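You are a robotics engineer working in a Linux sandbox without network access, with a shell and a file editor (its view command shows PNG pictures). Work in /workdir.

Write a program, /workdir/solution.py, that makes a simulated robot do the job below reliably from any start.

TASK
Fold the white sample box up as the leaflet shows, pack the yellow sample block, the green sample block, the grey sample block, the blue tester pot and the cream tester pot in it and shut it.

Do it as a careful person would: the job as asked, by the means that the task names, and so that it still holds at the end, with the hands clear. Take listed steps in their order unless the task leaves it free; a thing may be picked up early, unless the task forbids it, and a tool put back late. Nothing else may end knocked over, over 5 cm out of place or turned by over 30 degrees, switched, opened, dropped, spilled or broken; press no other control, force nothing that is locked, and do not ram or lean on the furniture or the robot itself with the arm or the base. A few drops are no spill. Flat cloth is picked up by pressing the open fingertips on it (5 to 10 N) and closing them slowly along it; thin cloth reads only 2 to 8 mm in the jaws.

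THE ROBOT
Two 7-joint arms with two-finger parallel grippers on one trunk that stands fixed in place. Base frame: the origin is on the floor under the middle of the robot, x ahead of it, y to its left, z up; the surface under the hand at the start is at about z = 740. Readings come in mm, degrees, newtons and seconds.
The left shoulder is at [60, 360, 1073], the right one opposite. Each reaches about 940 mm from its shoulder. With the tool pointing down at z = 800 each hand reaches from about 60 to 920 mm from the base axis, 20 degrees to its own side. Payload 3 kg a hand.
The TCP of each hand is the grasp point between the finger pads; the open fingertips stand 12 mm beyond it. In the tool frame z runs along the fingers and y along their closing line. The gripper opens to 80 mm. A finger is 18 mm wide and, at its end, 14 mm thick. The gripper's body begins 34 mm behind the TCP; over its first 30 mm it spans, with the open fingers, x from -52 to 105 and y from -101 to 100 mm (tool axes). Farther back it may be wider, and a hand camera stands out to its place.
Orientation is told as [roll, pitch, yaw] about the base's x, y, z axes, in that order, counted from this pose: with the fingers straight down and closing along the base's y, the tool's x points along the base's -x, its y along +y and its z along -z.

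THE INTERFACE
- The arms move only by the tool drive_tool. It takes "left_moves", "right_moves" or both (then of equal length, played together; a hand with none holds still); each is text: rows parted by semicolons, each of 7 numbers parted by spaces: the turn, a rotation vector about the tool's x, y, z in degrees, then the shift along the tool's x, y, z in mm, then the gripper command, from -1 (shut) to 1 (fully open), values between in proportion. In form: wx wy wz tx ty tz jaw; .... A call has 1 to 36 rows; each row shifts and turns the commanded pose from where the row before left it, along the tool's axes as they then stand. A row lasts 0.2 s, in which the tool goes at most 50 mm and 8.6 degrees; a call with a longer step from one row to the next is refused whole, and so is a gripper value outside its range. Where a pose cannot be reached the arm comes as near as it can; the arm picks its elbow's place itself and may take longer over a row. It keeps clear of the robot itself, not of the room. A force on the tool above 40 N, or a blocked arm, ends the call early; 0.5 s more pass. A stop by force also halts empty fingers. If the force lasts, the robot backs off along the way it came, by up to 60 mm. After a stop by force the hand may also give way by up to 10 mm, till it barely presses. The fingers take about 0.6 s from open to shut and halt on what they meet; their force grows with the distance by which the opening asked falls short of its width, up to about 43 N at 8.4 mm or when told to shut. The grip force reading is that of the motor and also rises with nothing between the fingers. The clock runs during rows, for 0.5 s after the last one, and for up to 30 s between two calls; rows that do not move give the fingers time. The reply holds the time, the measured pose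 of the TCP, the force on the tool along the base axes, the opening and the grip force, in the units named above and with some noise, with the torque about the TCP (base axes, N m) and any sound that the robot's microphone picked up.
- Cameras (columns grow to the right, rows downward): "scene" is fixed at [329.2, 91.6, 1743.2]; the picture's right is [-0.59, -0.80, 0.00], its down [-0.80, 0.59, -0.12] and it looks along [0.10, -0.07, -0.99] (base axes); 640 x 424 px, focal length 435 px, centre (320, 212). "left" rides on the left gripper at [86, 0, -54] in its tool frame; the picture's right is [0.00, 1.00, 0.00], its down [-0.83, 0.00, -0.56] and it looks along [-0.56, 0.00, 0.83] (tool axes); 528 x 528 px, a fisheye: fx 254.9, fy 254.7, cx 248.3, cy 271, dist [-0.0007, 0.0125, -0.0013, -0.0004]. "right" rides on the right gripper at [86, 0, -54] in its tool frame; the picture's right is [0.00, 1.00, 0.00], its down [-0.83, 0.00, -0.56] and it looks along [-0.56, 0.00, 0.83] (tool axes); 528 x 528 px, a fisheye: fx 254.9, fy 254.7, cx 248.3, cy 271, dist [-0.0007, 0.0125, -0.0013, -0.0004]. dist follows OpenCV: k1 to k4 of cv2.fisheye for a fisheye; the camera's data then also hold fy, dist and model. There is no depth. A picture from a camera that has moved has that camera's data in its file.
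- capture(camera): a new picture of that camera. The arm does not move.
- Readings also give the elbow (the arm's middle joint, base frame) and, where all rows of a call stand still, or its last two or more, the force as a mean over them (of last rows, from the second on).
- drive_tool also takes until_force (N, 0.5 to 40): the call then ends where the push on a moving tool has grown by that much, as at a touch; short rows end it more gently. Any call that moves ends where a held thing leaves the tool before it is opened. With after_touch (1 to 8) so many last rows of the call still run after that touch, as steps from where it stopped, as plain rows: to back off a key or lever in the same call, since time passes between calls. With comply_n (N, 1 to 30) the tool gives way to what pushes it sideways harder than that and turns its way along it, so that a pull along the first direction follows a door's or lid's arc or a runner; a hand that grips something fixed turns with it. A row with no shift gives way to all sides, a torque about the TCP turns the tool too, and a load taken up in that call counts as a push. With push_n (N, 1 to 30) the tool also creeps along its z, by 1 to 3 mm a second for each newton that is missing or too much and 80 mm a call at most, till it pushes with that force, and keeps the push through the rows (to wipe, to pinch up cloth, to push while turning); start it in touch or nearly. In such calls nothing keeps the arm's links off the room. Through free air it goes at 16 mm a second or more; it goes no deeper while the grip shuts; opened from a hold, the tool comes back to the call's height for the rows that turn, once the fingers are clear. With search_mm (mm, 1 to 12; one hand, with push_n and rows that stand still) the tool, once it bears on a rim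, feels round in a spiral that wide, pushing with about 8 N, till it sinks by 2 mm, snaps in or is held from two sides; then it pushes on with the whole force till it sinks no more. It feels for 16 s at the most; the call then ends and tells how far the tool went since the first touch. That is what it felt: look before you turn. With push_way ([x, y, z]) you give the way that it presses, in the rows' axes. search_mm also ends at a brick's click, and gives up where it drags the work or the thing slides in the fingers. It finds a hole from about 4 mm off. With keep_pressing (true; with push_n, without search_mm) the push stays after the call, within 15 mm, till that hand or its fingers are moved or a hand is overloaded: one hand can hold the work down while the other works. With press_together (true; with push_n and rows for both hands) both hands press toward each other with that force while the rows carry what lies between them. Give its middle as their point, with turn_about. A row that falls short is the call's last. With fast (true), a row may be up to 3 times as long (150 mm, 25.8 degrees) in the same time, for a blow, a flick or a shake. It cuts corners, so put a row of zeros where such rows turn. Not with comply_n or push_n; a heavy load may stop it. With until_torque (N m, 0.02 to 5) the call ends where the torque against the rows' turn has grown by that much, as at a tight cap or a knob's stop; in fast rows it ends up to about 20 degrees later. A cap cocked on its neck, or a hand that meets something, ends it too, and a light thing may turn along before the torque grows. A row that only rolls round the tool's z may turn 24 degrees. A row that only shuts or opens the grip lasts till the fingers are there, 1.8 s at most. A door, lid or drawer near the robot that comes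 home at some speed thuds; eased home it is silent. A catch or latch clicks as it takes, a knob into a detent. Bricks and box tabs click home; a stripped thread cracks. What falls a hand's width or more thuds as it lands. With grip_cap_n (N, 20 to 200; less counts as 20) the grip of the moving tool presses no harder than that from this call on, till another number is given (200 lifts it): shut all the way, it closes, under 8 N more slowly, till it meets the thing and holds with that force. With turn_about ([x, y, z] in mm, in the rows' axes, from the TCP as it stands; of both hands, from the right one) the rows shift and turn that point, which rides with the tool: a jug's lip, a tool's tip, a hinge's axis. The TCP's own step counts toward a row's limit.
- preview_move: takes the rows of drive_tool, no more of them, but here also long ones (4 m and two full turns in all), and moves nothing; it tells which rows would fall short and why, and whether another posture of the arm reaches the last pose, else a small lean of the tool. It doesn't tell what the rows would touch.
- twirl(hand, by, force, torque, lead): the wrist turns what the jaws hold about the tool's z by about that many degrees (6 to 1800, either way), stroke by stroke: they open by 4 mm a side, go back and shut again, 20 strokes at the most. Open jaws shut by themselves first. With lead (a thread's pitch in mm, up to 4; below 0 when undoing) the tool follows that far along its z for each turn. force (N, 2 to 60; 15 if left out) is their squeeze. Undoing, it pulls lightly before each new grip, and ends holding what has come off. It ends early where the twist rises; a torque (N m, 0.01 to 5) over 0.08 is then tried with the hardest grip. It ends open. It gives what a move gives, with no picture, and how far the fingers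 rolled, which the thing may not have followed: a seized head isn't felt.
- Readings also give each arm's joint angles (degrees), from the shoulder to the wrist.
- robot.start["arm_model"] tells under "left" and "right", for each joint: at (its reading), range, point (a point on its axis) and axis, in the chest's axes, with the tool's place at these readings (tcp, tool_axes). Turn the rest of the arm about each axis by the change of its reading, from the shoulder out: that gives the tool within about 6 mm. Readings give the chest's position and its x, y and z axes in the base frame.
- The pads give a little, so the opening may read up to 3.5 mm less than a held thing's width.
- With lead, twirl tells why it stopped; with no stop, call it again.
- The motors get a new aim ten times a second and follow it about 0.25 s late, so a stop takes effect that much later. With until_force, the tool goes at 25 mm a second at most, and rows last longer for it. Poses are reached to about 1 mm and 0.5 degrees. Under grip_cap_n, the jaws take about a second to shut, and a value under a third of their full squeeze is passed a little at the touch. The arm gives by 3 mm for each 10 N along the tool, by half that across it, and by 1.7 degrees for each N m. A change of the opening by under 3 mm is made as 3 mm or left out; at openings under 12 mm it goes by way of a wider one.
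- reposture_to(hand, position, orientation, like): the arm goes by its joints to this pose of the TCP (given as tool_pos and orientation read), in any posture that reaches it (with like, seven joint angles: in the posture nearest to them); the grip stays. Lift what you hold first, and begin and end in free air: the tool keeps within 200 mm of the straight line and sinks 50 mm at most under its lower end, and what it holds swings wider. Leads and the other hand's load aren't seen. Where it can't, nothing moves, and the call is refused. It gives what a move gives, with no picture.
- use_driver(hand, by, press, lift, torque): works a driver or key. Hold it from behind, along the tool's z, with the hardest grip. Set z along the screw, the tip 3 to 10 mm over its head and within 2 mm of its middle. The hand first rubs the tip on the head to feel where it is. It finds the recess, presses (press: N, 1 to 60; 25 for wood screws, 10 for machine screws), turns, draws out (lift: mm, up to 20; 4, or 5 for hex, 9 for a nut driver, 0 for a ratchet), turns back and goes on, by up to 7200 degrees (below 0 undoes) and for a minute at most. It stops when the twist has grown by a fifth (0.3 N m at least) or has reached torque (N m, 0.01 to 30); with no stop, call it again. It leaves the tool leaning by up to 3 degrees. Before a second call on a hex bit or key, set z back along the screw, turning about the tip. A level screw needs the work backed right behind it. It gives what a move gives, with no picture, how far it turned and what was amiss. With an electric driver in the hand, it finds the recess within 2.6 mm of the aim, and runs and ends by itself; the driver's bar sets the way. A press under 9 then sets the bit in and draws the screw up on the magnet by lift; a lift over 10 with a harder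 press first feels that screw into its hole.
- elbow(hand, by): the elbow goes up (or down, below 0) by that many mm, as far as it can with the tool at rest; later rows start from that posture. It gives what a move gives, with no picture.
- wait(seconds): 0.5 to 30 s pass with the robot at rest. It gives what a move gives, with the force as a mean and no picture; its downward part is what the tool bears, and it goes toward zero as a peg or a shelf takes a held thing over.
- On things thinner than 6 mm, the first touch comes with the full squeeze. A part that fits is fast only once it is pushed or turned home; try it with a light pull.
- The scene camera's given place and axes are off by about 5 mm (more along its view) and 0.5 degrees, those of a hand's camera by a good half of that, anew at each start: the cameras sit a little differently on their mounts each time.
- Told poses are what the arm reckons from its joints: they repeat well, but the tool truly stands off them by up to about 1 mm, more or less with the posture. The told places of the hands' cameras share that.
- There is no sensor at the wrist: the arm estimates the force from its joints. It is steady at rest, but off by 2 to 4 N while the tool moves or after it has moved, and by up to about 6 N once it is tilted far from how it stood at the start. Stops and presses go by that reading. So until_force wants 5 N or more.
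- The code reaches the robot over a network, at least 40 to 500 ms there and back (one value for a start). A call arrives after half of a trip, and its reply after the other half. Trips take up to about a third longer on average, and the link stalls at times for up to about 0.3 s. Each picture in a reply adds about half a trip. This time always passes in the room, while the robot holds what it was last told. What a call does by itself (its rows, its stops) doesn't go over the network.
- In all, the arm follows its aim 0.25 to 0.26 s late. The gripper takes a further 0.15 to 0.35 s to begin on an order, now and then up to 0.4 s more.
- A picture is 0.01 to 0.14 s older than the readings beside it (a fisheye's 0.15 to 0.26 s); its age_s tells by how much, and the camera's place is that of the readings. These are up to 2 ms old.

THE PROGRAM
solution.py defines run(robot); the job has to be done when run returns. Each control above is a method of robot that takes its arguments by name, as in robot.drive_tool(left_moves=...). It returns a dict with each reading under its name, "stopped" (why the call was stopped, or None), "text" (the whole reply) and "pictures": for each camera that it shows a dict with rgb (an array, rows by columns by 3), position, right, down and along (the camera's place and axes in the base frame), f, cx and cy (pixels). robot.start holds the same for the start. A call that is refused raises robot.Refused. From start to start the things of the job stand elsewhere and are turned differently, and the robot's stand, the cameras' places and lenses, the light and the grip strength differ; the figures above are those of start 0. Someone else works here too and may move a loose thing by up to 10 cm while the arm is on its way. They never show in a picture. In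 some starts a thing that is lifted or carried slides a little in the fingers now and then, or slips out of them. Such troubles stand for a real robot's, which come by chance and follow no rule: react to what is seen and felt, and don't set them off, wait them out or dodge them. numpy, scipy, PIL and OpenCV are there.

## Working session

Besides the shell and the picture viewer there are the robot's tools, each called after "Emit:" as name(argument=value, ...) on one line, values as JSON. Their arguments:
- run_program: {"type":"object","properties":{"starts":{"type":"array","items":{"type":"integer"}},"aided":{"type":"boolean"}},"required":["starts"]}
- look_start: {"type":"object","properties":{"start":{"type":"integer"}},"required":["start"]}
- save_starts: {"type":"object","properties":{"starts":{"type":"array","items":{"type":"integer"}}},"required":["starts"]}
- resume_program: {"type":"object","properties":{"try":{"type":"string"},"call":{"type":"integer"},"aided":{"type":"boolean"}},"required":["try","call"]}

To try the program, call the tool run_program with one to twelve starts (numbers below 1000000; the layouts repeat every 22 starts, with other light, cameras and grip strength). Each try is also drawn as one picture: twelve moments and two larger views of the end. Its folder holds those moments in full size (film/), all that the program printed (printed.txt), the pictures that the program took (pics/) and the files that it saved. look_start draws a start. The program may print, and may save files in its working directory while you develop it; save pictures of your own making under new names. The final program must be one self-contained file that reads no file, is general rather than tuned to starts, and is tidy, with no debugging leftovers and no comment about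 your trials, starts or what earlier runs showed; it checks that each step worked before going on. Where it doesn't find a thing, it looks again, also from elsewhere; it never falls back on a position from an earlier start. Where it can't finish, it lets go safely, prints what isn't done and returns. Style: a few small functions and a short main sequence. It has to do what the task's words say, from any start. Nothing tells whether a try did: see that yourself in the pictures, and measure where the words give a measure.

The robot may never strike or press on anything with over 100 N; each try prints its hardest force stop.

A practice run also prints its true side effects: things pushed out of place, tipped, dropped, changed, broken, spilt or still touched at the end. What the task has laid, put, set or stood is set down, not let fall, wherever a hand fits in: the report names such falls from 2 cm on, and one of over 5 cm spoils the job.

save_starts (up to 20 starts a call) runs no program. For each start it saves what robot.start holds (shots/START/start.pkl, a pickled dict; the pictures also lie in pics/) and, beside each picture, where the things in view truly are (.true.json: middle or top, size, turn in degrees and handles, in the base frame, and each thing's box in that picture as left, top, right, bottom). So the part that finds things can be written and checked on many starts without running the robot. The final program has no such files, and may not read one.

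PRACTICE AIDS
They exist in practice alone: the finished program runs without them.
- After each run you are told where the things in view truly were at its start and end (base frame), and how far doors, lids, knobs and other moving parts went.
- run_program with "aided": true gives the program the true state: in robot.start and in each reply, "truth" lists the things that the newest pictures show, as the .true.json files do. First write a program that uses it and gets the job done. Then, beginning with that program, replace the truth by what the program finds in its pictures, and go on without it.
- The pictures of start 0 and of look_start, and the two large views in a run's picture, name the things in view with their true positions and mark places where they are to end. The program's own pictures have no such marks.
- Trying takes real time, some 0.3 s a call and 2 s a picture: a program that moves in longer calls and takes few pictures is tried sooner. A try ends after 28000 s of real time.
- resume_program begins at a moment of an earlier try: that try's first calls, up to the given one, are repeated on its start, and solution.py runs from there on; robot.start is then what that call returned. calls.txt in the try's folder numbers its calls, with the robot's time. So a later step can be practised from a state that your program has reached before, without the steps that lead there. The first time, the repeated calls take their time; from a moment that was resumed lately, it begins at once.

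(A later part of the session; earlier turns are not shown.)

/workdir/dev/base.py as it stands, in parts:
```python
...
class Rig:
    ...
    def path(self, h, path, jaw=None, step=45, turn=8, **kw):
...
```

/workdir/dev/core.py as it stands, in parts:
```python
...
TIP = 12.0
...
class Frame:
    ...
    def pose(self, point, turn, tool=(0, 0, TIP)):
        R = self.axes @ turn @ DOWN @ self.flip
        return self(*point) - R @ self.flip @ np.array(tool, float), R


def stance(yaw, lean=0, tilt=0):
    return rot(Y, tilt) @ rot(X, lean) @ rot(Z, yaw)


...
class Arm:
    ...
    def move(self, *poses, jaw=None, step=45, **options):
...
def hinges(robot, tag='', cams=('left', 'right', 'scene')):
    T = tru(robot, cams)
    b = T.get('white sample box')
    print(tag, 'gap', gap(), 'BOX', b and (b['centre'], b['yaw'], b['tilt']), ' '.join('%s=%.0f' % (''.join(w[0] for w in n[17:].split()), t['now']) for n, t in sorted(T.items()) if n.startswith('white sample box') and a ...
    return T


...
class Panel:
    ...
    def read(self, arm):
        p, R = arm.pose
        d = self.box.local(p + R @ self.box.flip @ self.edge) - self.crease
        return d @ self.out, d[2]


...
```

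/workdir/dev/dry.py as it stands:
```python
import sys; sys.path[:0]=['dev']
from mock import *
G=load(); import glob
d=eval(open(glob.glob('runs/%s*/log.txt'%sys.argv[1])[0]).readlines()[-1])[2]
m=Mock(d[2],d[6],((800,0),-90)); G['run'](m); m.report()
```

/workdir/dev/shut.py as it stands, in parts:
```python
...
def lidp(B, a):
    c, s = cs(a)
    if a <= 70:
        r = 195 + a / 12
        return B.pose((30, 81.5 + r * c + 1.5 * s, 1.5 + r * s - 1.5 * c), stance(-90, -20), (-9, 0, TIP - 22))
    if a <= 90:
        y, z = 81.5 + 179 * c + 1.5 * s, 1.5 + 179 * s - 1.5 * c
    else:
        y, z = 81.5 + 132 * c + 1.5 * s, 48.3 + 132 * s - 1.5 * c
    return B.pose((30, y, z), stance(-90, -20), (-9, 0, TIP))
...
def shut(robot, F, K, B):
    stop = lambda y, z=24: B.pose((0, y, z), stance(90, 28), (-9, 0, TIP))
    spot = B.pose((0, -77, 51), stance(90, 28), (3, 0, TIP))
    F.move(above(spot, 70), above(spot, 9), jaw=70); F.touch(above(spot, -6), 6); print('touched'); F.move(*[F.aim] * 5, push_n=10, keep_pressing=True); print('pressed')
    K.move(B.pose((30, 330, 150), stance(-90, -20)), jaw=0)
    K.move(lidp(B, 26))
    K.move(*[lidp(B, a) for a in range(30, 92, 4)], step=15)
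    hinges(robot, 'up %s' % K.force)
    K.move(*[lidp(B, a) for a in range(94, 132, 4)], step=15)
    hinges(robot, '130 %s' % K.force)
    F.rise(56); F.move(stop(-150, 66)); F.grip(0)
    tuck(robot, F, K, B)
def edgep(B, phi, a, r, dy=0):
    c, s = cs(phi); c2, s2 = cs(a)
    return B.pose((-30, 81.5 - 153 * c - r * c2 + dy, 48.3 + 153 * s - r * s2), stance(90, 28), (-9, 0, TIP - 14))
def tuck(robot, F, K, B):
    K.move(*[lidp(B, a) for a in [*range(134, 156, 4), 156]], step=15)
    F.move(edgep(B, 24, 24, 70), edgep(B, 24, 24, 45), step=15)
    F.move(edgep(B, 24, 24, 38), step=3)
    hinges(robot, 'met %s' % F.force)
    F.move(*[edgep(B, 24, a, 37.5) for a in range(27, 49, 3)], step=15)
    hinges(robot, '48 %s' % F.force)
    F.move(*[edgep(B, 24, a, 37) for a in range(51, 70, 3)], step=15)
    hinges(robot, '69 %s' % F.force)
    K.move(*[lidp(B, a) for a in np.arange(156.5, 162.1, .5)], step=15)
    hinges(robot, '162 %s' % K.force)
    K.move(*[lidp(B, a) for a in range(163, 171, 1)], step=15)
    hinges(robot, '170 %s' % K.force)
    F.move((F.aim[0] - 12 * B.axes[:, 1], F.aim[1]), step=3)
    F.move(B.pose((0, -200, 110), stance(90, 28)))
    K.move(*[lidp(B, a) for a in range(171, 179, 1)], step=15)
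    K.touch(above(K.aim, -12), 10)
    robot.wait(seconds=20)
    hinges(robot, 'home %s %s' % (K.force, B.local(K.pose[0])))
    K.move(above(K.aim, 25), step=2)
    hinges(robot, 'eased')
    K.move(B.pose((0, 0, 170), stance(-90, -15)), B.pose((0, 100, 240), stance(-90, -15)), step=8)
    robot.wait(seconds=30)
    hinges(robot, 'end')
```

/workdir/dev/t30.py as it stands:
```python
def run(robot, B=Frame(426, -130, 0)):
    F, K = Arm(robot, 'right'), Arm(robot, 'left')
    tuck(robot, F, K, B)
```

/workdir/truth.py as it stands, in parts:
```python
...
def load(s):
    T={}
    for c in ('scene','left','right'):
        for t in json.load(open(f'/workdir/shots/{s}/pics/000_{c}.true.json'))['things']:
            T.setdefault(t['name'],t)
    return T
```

Emit:
resume_program(try="047_start4", call=372, aided=true)

```text
start 4: the program crashed; ended at 842 s after 19 calls; force stops 1, the hardest at 43 N; side effects: sample box lid is still touched; sample box flap is still touched; picture: runs/049_start4/film.png
truly, at the start (base frame, mm): white sample box middle [427.0, 6.0, 742.0], turned -2.0 degrees; yellow sample block middle [610.0, 242.0, 749.0], turned 153.0 degrees; white sample box inside top [427.0, 8.0, 743.0], turned -2.0 degrees; green sample block middle [634.0, 125.0, 749.0], turned -52.0 degrees; grey sample block middle [612.0, -97.0, 749.0], turned 76.0 degrees; blue tester pot middle [544.0, -192.0, 749.0], turned -110.0 degrees; cream tester pot middle [615.0, -207.0, 749.0], turned 18.0 degrees; white sample box right lid wing middle [531.0, 210.0, 741.0], turned to 0.0 degrees (shut 90.0, open 0.0); white sample box lid middle [435.0, 211.0, 741.0], turned to 0.1 degrees (shut 90.0, open 0.0); white sample box right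 back ear middle [536.0, 106.0, 742.0], turned to -0.0 degrees (shut 90.0, open 0.0); white sample box lid flap middle [440.0, 306.0, 741.0], turned to -0.0 degrees (shut 90.0, open 0.0); white sample box back wall middle [431.0, 111.0, 742.0], turned to -0.1 degrees (shut 90.0, open 0.0); white sample box left lid wing middle [341.0, 218.0, 741.0], turned to 0.0 degrees (shut 90.0, open 0.0); white sample box left back ear middle [326.0, 115.0, 742.0], turned to -0.0 degrees (shut 90.0, open 0.0); white sample box right side middle [532.0, 1.0, 742.0], turned to -0.0 degrees (shut 90.0, open 0.0); white sample box right front ear middle [527.0, -106.0, 742.0], turned to 0.0 degrees (shut 90.0, open 0.0)
truly, at the end (base frame, mm): white sample box middle [435.0, -130.0, 742.0], turned -8.0 degrees; white sample box wall top middle [424.0, -208.0, 789.0], turned to 80.3 degrees (shut 90.0, open 0.0); white sample box lid flap middle [425.0, -200.0, 831.0], turned to 78.3 degrees (shut 90.0, open 0.0); white sample box front wall middle [424.0, -211.0, 765.0], turned to 89.5 degrees (shut 90.0, open 0.0); white sample box inner wall middle [425.0, -204.0, 766.0], turned to 98.7 degrees (shut 90.0, open 0.0); white sample box lid middle [436.0, -119.0, 818.0], turned to 68.1 degrees (shut 90.0, open 0.0); white sample box right lid wing middle [511.0, -139.0, 802.0], turned to 91.5 degrees (shut 90.0, open 0.0); white sample box right side middle [516.0, -141.0, 765.0], turned to 88.8 degrees (shut 90.0, open 0.0); white sample box left lid wing middle [359.0, -118.0, 802.0], turned to 91.2 degrees (shut 90.0, open 0.0); white sample box left side middle [354.0, -119.0, 765.0], turned to 88.8 degrees (shut 90.0, open 0.0); white sample box right back ear middle [501.0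, -60.0, 765.0], turned to 89.5 degrees (shut 90.0, open 0.0); white sample box back wall middle [446.0, -49.0, 765.0], turned to 89.6 degrees (shut 90.0, open 0.0); leaflet middle [784.0, -43.0, 873.0], turned -91.0 degrees
truly, parts that move: white sample box right lid wing turns from 90 (shut) to 0 (open) degrees: 0 at the start, 0 to 91.5 on the way, 91.5 at the end; white sample box lid turns from 90 (shut) to 0 (open) degrees: 0.1 at the start, 0.1 to 68.1 on the way, 68.1 at the end; white sample box right back ear turns from 90 (shut) to 0 (open) degrees: -0 at the start, -0 to 90.1 on the way, 89.5 at the end; white sample box lid flap turns from 90 (shut) to 0 (open) degrees: -0 at the start, -0 to 89.7 on the way, 78.3 at the end; white sample box back wall turns from 90 (shut) to 0 (open) degrees: -0.1 at the start, -0.1 to 90.5 on the way, 89.6 at the end; white sample box left lid wing turns from 90 (shut) to 0 (open) degrees: 0 at the start, 0 to 91.2 on the way, 91.2 at the end; white sample box left back ear turns from 90 (shut) to 0 (open) degrees: -0 at the start, -0 to 90.1 on the way, 90.1 at the end; white sample box right side turns from 90 (shut) to 0 (open) degrees: -0 at the start, -0 to 88.8 on the way, 88.8 at the end
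met [-0.6 -5.3 -1.2] gap 104 BOX ([427.0, -133.0, 741.0], -1.0, 0) bw=90 fw=90 iw=99 lbe=90 llw=91 ls=89 l=65 lf=48 rbe=90 rlw=92 rs=89 wt=80
48 [-1.  -4.1  1.8] gap 97 BOX ([428.0, -131.0, 741.0], -2.0, 0) bw=90 fw=90 iw=99 lbe=90 llw=91 ls=89 l=65 lf=70 rbe=90 rlw=92 rs=89 wt=80
69 [-4.3 -6.  -0.7] gap 88 BOX ([430.0, -130.0, 741.0], -4.0, 0) bw=90 fw=90 iw=99 lbe=90 llw=91 ls=89 l=64 lf=90 rbe=90 rlw=92 rs=89 wt=80
162 [ 1.7 10.8 16.2] gap 87 BOX ([431.0, -130.0, 744.0], -7.0, 2) bw=90 fw=90 iw=99 lbe=90 llw=91 ls=89 l=68 lf=87 rbe=90 rlw=92 rs=89 wt=80
  >> stopped in row 6 (left hand): the force on the tool passed its limit at 43 N (the readings are from after the stop); the commanded pose is now the mea
HELD 90 [([-15.9, 80.5, 76.6, 108.6, -85.3, 53.7, 0.6], [385.0, 368.9, 1106.0]), ([-87.6, 76.5, 66.7, 155.6, -90.8, 43.4, -29.7], [149.0, -672.2, 1115.0])] [ 459.  -159.8  847.2]
Traceback (most recent call last):
  File "solution.py", line 309, in run
    tuck(robot, F, K, B)
    ~~~~^^^^^^^^^^^^^^^^
  File "solution.py", line 294, in tuck
    K.move(*[lidp(B, a) for a in range(163, 171, 1)], step=15)
    ~~~~~~^^^^^^^^^^^^^^^^^^^^^^^^^^^^^^^^^^^^^^^^^^^^^^^^^^^^
  File "solution.py", line 94, in move
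    raise Trouble(f'the {self.name} arm was held up')
<run_path>.Trouble: the left arm was held up
```

```bash
cd /workdir
python3 - <<'E'
s=open('/workdir/dev/shut.py').read()
s=s.replace("B.pose((30,","B.pose((0,").replace("y, z = 81.5 + 132 * c + 1.5 * s, 48.3 + 132 * s - 1.5 * c","r = np.interp(a, (94, 118), (132, 92)); y, z = 81.5 + r * c + 1.5 * s, 48.3 + r * s - 1.5 * c")
s=s.replace("B.pose((-30, 81.5 - 153 * c - r * c2 + dy","B.pose((0, 81.5 - 153 * c - r * c2 + dy").replace("stance(90, 28), (-9, 0, TIP - 14))","stance(90, 24), (-9, 0, TIP - 8))")
a=s.index("def tuck(robot"); b=s.index("    hinges(robot, '170 %s'")
s=s[:a]+'''def tuck(robot, F, K, B):
    K.move(*[lidp(B, a) for a in [*range(134, 159, 4), 159]], step=15)
    F.move(edgep(B, 22, 26, 70), edgep(B, 22, 26, 45), step=15, jaw=60)
    F.move(edgep(B, 22, 26, 39), step=3)
    hinges(robot, 'met %s' % F.force)
    F.move(*[edgep(B, 22, a, 38) for a in range(29, 88, 3)], step=15)
    hinges(robot, '86 %s' % F.force)
    K.move(*[lidp(B, a) for a in np.arange(159.5, 164.1, .5)], step=15)
    hinges(robot, '164 %s' % K.force)
    K.move(*[lidp(B, a) for a in range(165, 171, 1)], step=15)
'''+s[b:]
open('/workdir/dev/shut.py','w').write(s)
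E
sed -i 's/    tuck(robot/    shut(robot/' dev/t30.py; cat dev/core.py dev/ik.py dev/shut.py dev/t30.py > solution.py;  python3 dev/dry.py 046 | sed 's/ey[lr] -[0-9]* ;//g' | grep -v '| *$'
```

```text
(no output)
```

Emit:
resume_program(try="046_start4", call=355, aided=true)

```text
start 4: the program ran to its end; ended at 914 s after 52 calls; force stops 0; side effects: none; picture: runs/050_start4/film.png
truly, at the start (base frame, mm): white sample box middle [427.0, 6.0, 742.0], turned -2.0 degrees; yellow sample block middle [610.0, 242.0, 749.0], turned 153.0 degrees; white sample box inside top [427.0, 8.0, 743.0], turned -2.0 degrees; green sample block middle [634.0, 125.0, 749.0], turned -52.0 degrees; grey sample block middle [612.0, -97.0, 749.0], turned 76.0 degrees; blue tester pot middle [544.0, -192.0, 749.0], turned -110.0 degrees; cream tester pot middle [615.0, -207.0, 749.0], turned 18.0 degrees; white sample box right lid wing middle [531.0, 210.0, 741.0], turned to 0.0 degrees (shut 90.0, open 0.0); white sample box lid middle [435.0, 211.0, 741.0], turned to 0.1 degrees (shut 90.0, open 0.0); white sample box right back ear middle [536.0, 106.0, 742.0], turned to -0.0 degrees (shut 90.0, open 0.0); white sample box lid flap middle [440.0, 306.0, 741.0], turned to -0.0 degrees (shut 90.0, open 0.0); white sample box back wall middle [431.0, 111.0, 742.0], turned to -0.1 degrees (shut 90.0, open 0.0); white sample box left lid wing middle [341.0, 218.0, 741.0], turned to 0.0 degrees (shut 90.0, open 0.0); white sample box left back ear middle [326.0, 115.0, 742.0], turned to -0.0 degrees (shut 90.0, open 0.0); white sample box right side middle [532.0, 1.0, 742.0], turned to -0.0 degrees (shut 90.0, open 0.0); white sample box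 right front ear middle [527.0, -106.0, 742.0], turned to 0.0 degrees (shut 90.0, open 0.0)
truly, at the end (base frame, mm): white sample box inside top [427.0, -130.0, 743.0], turned 0.0 degrees; white sample box wall top middle [426.0, -210.0, 789.0], turned to 80.4 degrees (shut 90.0, open 0.0); white sample box front wall middle [426.0, -213.0, 765.0], turned to 89.5 degrees (shut 90.0, open 0.0); white sample box inner wall middle [426.0, -206.0, 766.0], turned to 98.6 degrees (shut 90.0, open 0.0); white sample box lid middle [427.0, -124.0, 785.0], turned to 94.9 degrees (shut 90.0, open 0.0); white sample box back wall middle [427.0, -49.0, 765.0], turned to 87.5 degrees (shut 90.0, open 0.0); white sample box right side middle [508.0, -132.0, 765.0], turned to 89.6 degrees (shut 90.0, open 0.0); white sample box left side middle [345.0, -131.0, 765.0], turned to 89.6 degrees (shut 90.0, open 0.0); white sample box left lid wing middle [350.0, -126.0, 767.0], turned to 90.9 degrees (shut 90.0, open 0.0); leaflet middle [784.0, -43.0, 873.0], turned -91.0 degrees
truly, parts that move: white sample box right lid wing turns from 90 (shut) to 0 (open) degrees: 0 at the start, 0 to 91.5 on the way, 91.2 at the end; white sample box lid turns from 90 (shut) to 0 (open) degrees: 0.1 at the start, -0.4 to 94.9 on the way, 94.9 at the end; white sample box right back ear turns from 90 (shut) to 0 (open) degrees: -0 at the start, -0 to 90.1 on the way, 89.5 at the end; white sample box lid flap turns from 90 (shut) to 0 (open) degrees: -0 at the start, -0 to 126.1 on the way, 84.9 at the end; white sample box back wall turns from 90 (shut) to 0 (open) degrees: -0.1 at the start, -0.1 to 90.5 on the way, 87.5 at the end; white sample box left lid wing turns from 90 (shut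) to 0 (open) degrees: 0 at the start, 0 to 91.2 on the way, 90.9 at the end; white sample box left back ear turns from 90 (shut) to 0 (open) degrees: -0 at the start, -0 to 90.1 on the way, 89.6 at the end; white sample box right side turns from 90 (shut) to 0 (open) degrees: -0 at the start, -0 to 89.8 on the way, 89.6 at the end
touched
pressed
  >> heard: click, click
up [ 2.2  0.1 -0.4] gap 217 BOX ([426.0, -130.0, 741.0], 0.0, 0) bw=86 fw=90 iw=99 lbe=89 llw=91 ls=89 l=5 lf=48 rbe=89 rlw=92 rs=89 wt=80
130 [1.1 1.6 2.1] gap 140 BOX ([426.0, -130.0, 741.0], 0.0, 0) bw=90 fw=90 iw=99 lbe=90 llw=91 ls=89 l=39 lf=48 rbe=90 rlw=92 rs=89 wt=80
met [-0.1 -6.  -1.8] gap 122 BOX ([426.0, -133.0, 741.0], 0.0, 0) bw=90 fw=90 iw=99 lbe=90 llw=91 ls=89 l=67 lf=50 rbe=90 rlw=92 rs=89 wt=80
86 [ 1.9 -6.  -0.5] gap 91 BOX ([426.0, -133.0, 741.0], 0.0, 0) bw=90 fw=90 iw=99 lbe=90 llw=91 ls=89 l=66 lf=112 rlw=92 rs=89 wt=80
164 [-1.   0.5  2. ] gap 87 BOX ([426.0, -134.0, 741.0], 0.0, 0) bw=89 fw=90 iw=99 lbe=90 llw=91 ls=89 l=75 lf=124 rlw=92 rs=89 wt=80
170 [-1.5  5.6 14.7] gap 87 BOX ([427.0, -134.0, 741.0], 0.0, 0) bw=90 fw=90 iw=99 lbe=90 llw=91 ls=89 l=76 lf=126 rbe=90 rlw=92 rs=89 wt=80
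home [2.  0.6 0.6] [ 0.7  2.2 60.8] gap 226 BOX ([427.0, -131.0, 741.0], 0.0, 0) bw=88 fw=90 iw=99 lbe=90 llw=91 ls=90 l=95 lf=85 rbe=90 rlw=91 rs=90 wt=80
eased gap 223 BOX None bw=88 fw=90 iw=99 llw=91 ls=90 l=95 rlw=91 rs=90 wt=80
end gap 337 BOX None bw=88 fw=90 iw=99 llw=91 ls=90 l=95 rs=90 wt=80
```

```bash
cd /workdir
cat truth.py | head -30; cat dev/cam.py; python3 - <<'E'
import sys; sys.path.insert(0,'/workdir')
from truth import load
for s in range(22):
    T={}
    for k in (s,s+22):
        try: T={**load(k),**T}
        except Exception as e: pass
    f=lambda n:(lambda t:'(%d,%d)'%tuple(t['centre'][:2]) if t else '?')(T.get(n))
    b=T.get('white sample box'); l=T.get('leaflet')
    oth=[n.split()[-1]+f(n) for n in T if not any(w in n for w in ('sample','tester')) and n!='leaflet']
    print(s,'box',f('white sample box'),b and int(b['yaw']),'leaf',f('leaflet'),l and int(l['yaw']),'|',*[f(n) for n in T if 'block' in n or 'pot' in n],'|',*oth)
E
```

```text
import json,glob
def load(s):
    T={}
    for c in ('scene','left','right'):
        for t in json.load(open(f'/workdir/shots/{s}/pics/000_{c}.true.json'))['things']:
            T.setdefault(t['name'],t)
    return T

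import cv2,json,numpy as np
def loadpic(f):
    d=json.load(open(f[:-4]+'.json')); d={k:(np.array(v) if isinstance(v,list) else v) for k,v in d.items()}
    d['rgb']=cv2.imread(f)[:,:,::-1].copy(); return d
def project(c,P):
    P=np.asarray(P,float)-c['position']
    x,y,z=P@c['right'],P@c['down'],P@c['along']
    if c.get('model')=='fisheye':
        r=np.hypot(x,y)+1e-9; t=np.arctan2(r,z); k=c['dist']
        td=t*(1+k[0]*t**2+k[1]*t**4+k[2]*t**6+k[3]*t**8)
        return np.stack([c['cx']+c['f']*td*x/r,c['cy']+c['fy']*td*y/r],-1)
    return np.stack([c['cx']+c['f']*x/z,c['cy']+c['f']*y/z],-1)
def ortho(c,o,u,v,w,h,s):
    a,b=np.meshgrid(np.arange(int(w*s))/s,np.arange(int(h*s))/s)
    P=np.asarray(o)+a[...,None]*np.asarray(u)+b[...,None]*np.asarray(v)
    q=project(c,P).astype(np.float32)
    return cv2.remap(c['rgb'],q[...,0],q[...,1],cv2.INTER_CUBIC)
0 box (379,91) -19 leaf (811,24) -94 | (633,239) (595,147) (646,64) (531,-122) (524,-201) | barrel(804,493) lever(866,-491)
1 box (734,64) 164 leaf (356,133) 85 | (447,-153) (523,6) (545,124) (599,259) (594,326) | barrel(346,-343)
2 box (434,49) 159 leaf (797,-22) -87 | (598,226) (634,76) (620,-25) (584,-123) (573,-242) | tray(540,480) barrel(804,393)
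3 box (486,22) 144 leaf ? None | (742,110) (730,204) (719,-5) (659,-102) (739,-187) | tray(640,480) seal(520,520)
4 box (427,6) -2 leaf (784,-42) -91 | (610,242) (634,125) (612,-97) (544,-192) (615,-207) | barrel(804,393) tray(540,480)
5 box (734,27) 0 leaf (407,29) 98 | (583,-51) (710,-228) (569,22) (587,103) (622,237) | barrel(396,-393)
6 box (532,50) -165 leaf ? None | (744,86) (801,-147) (732,-31) (650,302) (716,-276) |
7 box (373,95) -168 leaf ? None | (601,215) (534,200) (624,109) (557,-221) (618,-63) | barrel(804,493) tray(540,580) lever(866,-491) seal(420,620)
8 box (487,-58) 142 leaf (912,57) -90 | (636,175) (730,164) (748,33) (732,-163) (602,-266) |
9 box (386,73) -13 leaf (799,65) -85 | (600,171) (632,78) (586,-35) (586,-149) (474,-211) | tray(540,480) barrel(804,393)
10 box (376,-17) -155 leaf ? None | (672,229) (604,63) (632,-96) (638,-170) (632,-273) | barrel(804,393)
11 box (461,41) 154 leaf (850,45) -89 | (668,218) (668,98) (688,-5) (661,-265) (640,-79) |
12 box (732,26) -2 leaf (352,-15) 98 | (525,-194) (525,-114) (551,153) (604,-347) (532,12) | lever(284,491) barrel(346,-493)
13 box (710,-209) 9 leaf (349,36) 92 | (417,-244) (511,-93) (542,260) (503,3) (523,122) | barrel(346,-443)
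14 box (455,200) -170 leaf (823,0) -89 | (669,190) (636,106) (667,-13) (554,-249) (601,-166) |
15 box (457,-129) -179 leaf ? None | (658,69) (716,214) (743,-74) (537,134) (659,-257) | tray(640,480)
16 box (470,126) -161 leaf (829,-31) -94 | (630,253) (816,247) (635,-34) (654,-265) (674,-187) |
17 box (432,-18) -157 leaf ? None | (678,219) (594,139) (670,30) (678,-103) (681,-223) | tray(590,530)
18 box (427,-85) -159 leaf ? None | (581,208) (618,45) (636,-85) (648,-169) (660,-244) |
19 box (456,62) -15 leaf ? None | (719,262) (674,175) (629,-9) (610,-144) (682,-265) |
20 box (744,167) -10 leaf (351,144) 93 | (533,152) (572,378) (531,-108) (504,32) (535,237) | barrel(346,-343)
21 box (441,-51) 159 leaf ? None | (570,179) (633,22) (620,-140) (590,-207) (626,102) | barrel(854,343) tray(590,430)
```

```bash
cd /workdir; python3 - <<'E'
from PIL import Image
o=Image.new('RGB',(1920,848))
for i,s in enumerate((1,5,13,20,16,21)):
    o.paste(Image.open(f'shots/{s}/pics/000_scene.png'),(640*(i%3),424*(i//3)))
o.resize((1600,707)).save('v/a.png')
E
cat dev/ik.py; cat dev/off.py | head -30
```

```text
import numpy as np
from scipy.spatial.transform import Rotation as Rot
LIM = np.array([[-164, 164], [-99, 99], [-164, 164], [6, 174], [-164, 164], [-33, 179], [-209, 119.]])
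S = np.array([60, -360, 1073.])
def rr(ax, a):
    return Rot.from_rotvec(np.multiply.outer(np.radians(a), np.eye(3)[ax])).as_matrix()
def mir(h):
    return np.diag([1., -1 if h == 'left' else 1, 1])
def frames(q):
    q = np.atleast_2d(q)
    R3 = rr(2, q[:, 0]) @ rr(1, q[:, 1]) @ rr(2, q[:, 2]); R4 = R3 @ rr(1, q[:, 3]); R5 = R4 @ rr(2, q[:, 4]); R6 = R5 @ rr(1, q[:, 5]); R7 = R6 @ rr(2, q[:, 6])
    E = S + R3 @ [82.5, 0, 316]; W = E + R4 @ [-82.5, 0, 384]; T = W + R6 @ [-88, 0, 207]
    return (S, R3), (E, R4), (W, R5), (W, R6), (T, R7)
def postures(h, p, R, step=3):
    M = mir(h); p = M @ p; R = M @ R @ M
    q7 = np.tile(np.arange(-209, 119., step), 2); sg = np.repeat([1, -1], len(q7) // 2)
    R6 = R @ rr(2, -q7); d = p - R6 @ [-88, 0, 207] - S
    L1, L2 = np.hypot(82.5, 316), np.hypot(82.5, 384)
    with np.errstate(invalid='ignore'):
        q4 = np.degrees(np.arccos(((d * d).sum(1) - L1 ** 2 - L2 ** 2) / (2 * L1 * L2)) + np.arctan(82.5 / 316) + np.arctan(82.5 / 384))
        c, s = np.cos(np.radians(q4)), np.sin(np.radians(q4))
        a, b = 82.5 * c - 316 * s - 82.5, 82.5 * s + 316 * c + 384
        dx, dz = (d * R6[:, :, 0]).sum(1), (d * R6[:, :, 2]).sum(1)
        t = np.arctan2(dx, dz) + sg * np.arccos(b / np.hypot(dx, dz))
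    ok = np.isfinite(t)
    if not ok.any(): return np.zeros((0, 7))
    q7, q4, a, b, d, t, R6 = (v[ok] for v in (q7, q4, a, b, d, t, R6))
    q6 = (-np.degrees(t) + 90) % 360 - 90
    R5 = R6 @ rr(1, -q6); f = R5[:, :, 2]; x4 = (d - b[:, None] * f) / a[:, None]
    q5 = np.degrees(np.arctan2(-(x4 * R5[:, :, 1]).sum(1), (x4 * R5[:, :, 0]).sum(1)))
    R3 = R5 @ rr(2, -q5) @ rr(1, -q4)
    q = np.column_stack([Rot.from_matrix(R3).as_euler('ZYZ', degrees=True), q4, q5, q6, q7])
    return q[((q > LIM[:, 0]) & (q < LIM[:, 1])).all(1)]
CAPS = [(0, (0, 0, 0), (0, 0, 250), 65, 'upper'), (1, (0, -55, 0), (0, 55, 0), 60, 'elbow'), (2, (0, 0, -310), (0, 0, -200), 58, 'fore'),
        (2, (0, 45, -190), (0, 85, 0), 46, 'plate'), (3, (0, -5, 0), (-88, 0, 0), 50, 'l6'), (3, (-88, 0, -35), (-88, 0, 75), 46, 'l7')]
def spheres(h, q, n=6):
    F = frames(q); P = []; r = []; nm = []
    for k, a, b, rad, name in CAPS:
        for v in np.linspace(a, b, n):
            P.append(F[k][0] + F[k][1] @ v); r.append(rad); nm.append(name)
    return np.stack(P, 1) @ mir(h), np.array(r), nm
import sys; sys.path[:0]=['.','dev']
exec(open('dev/core.py').read()); exec(open('dev/ik.py').read())
def pick(h,pose,out=420):
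    Q = postures(h, *pose)
    if not len(Q): return None
    E = frames(Q)[1][0]
    margin = np.minimum(Q - LIM[:, 0], LIM[:, 1] - Q).min(1)
    return Q[np.argmin(np.abs(E[:, 1] + out) + 1000 * (E[:, 2] < 1100) + 1000 * (Q[:, 5] < 5) + 1000 * (np.abs(Q[:, 4]) > 120) + 20 * np.maximum(0, 12 - margin))]
def gp(ql,qr):
    A, ra, na = spheres('left', ql); Bq, rb, nb = spheres('right', qr)
    D=np.linalg.norm(A[0][:, None] - Bq[0][None], axis=2) - ra[:, None] - rb[None]
    i,j=np.unravel_index(D.argmin(),D.shape); return int(D.min()),na[i],nb[j]
```

View /workdir/v/a.png

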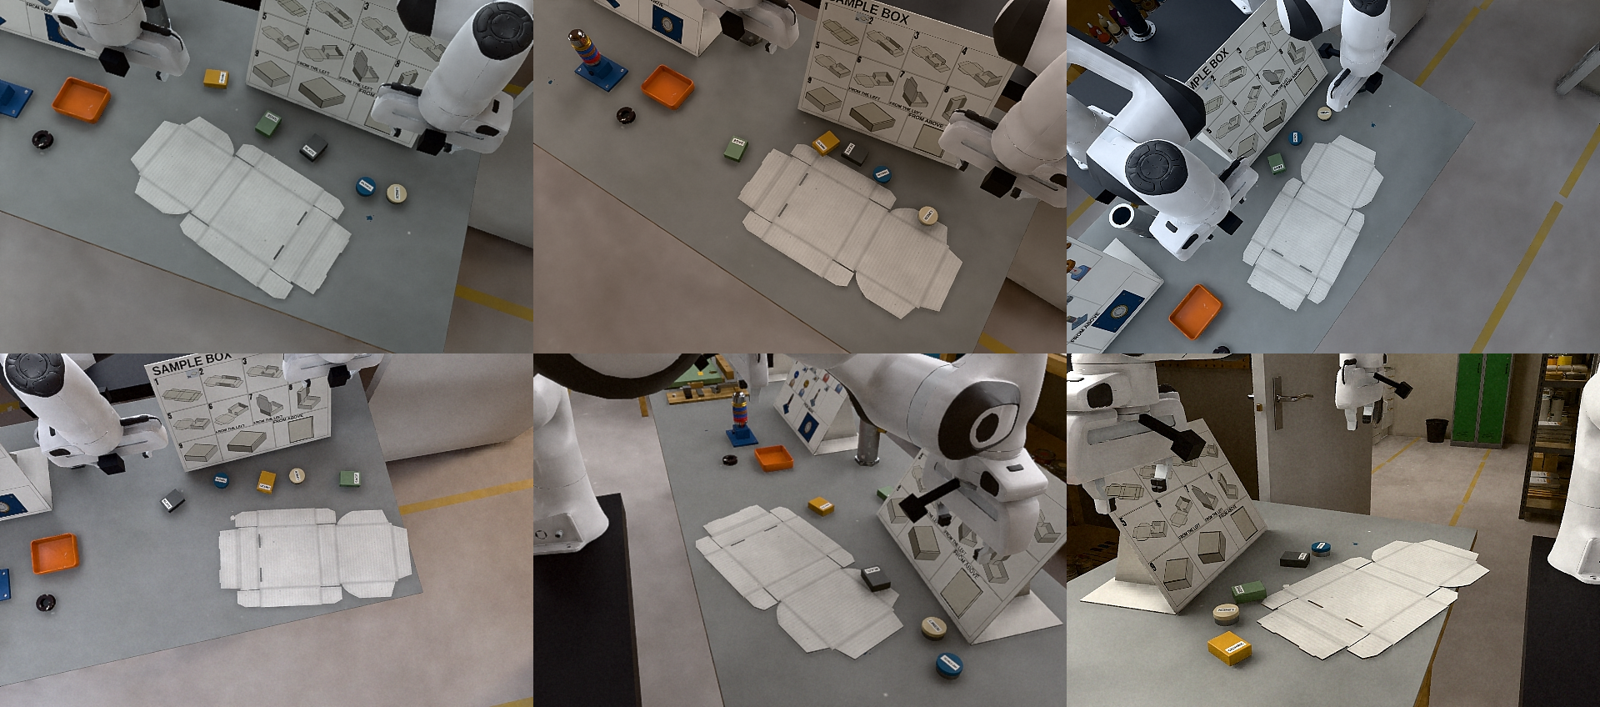

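```bash
cd /workdir
for t in t14 t15 t16; do echo "--- $t"; cat dev/$t.py | cut -c1-200 | head -24; done; head -c 900 runs/026_start4/printed.txt
```

```text
--- t14
import json
def run(robot):
    g = Rig(robot)
    B = Frame(0, 0, 0)
    RL = rot(X, -56) @ H(B, -90)
    RL = H(B, 90, -90 - 34 + 34 * 2) if False else H(B, -90, -56 - 68)
    RL = H(B, 90, -56 - 68 + 68)
    for R in (H(B, -90, -56), H(B, 90, -56)):
        print(R @ np.array([-.56, 0, .83]))
    RL = H(B, -90, -56)
    repo(g, 'left', [500, 200, 1000], RL, 400)
    for yaw in (0, 90):
        repo(g, 'right', [500, -120, 980], H(B, yaw), 400)
        r = robot.capture(camera='left')
        print(g.pose('right'))
--- t15
ALL = ('left', 'right', 'scene')
def run(robot):
    g = Rig(robot)
    B = Frame(427, 2.3, -3)
    F, K = 'right', 'left'
    g.go(K, B(-12, 80, 120), H(B, 0))
    hold(g, K, B(-12, 80, 0), H(B, 0), 80)
    front(g, F, K, B)
--- t16
ALL = ('left', 'right', 'scene')
def run(robot):
    g = Rig(robot)
    B = Frame(427.5, 2.6, -3)
    F, K = 'right', 'left'
    R = H(B, 180); x = 45
    def do(tag, y, z, w, lx=0):
        g.path(F, [(B(x, y, z + 12), H(B, 180, lx))] * 4, jaw=w, grip_cap_n=200); g.say(F, tag, B); hinges(g, '   ', (F,))
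    do('loose', -78.2, 15, 16)
    do('shut', -78.2, 15, 0)
    do('down', -78.2, 8, 0)
    do('loose', -78.2, 15, 16)
    do('open', -78.2, 15, 40)
    print(g.last['text'][-300:])
loose r p [ 44.9 -78.7  26.7] F [ 1.1 -1.6  1.9] w 16.2 g 0.1 
    BOX ([428.0, 3.0, 742.0], -3.0, 0) rfe=90 lbe=83 fw=90 iw=109 wt=70 rbe=85 rs=88 ls=88
shut r p [ 44.9 -78.7  26.6] F [ 1.3 -1.4  2.4] w 9.3 g 37.8 
    BOX ([428.0, 3.0, 742.0], -3.0, 0) rfe=90 lbe=83 iw=107 fw=90 wt=73 rbe=85 rs=88 ls=88
down r p [ 45.  -78.5  26.5] F [-3.1 -4.9 20. ] w 9.3 g 37.5 
    BOX ([429.0, 3.0, 742.0], -3.0, 0) rfe=90 lbe=83 iw=107 fw=90 wt=73 rbe=85 rs=88 ls=88
loose r p [ 45.1 -78.4  26.5] F [ 0.8 -1.2  2.4] w 16.2 g 0.1 
    BOX ([429.0, 3.0, 742.0], -3.0, 0) rfe=90 lbe=83 fw=90 iw=104 wt=75 rbe=85 rs=88 ls=88
open r p [ 45.1 -78.4  26.5] F [ 0.8 -1.2  2.3] w 40.2 g 0.0 
    BOX ([429.0, 3.0, 742.0], -3.0, 0) rfe=90 lbe=83 iw=104 fw=90 wt=75 rbe=85 rs=88 ls=88
_joint angles: [53.7, 28.5, -15.5, 135.0, 24.0, 18.8, -159.7]
right_elbow: [208.3, -195.0, 1312.9]
right joints allow a turn about th
```

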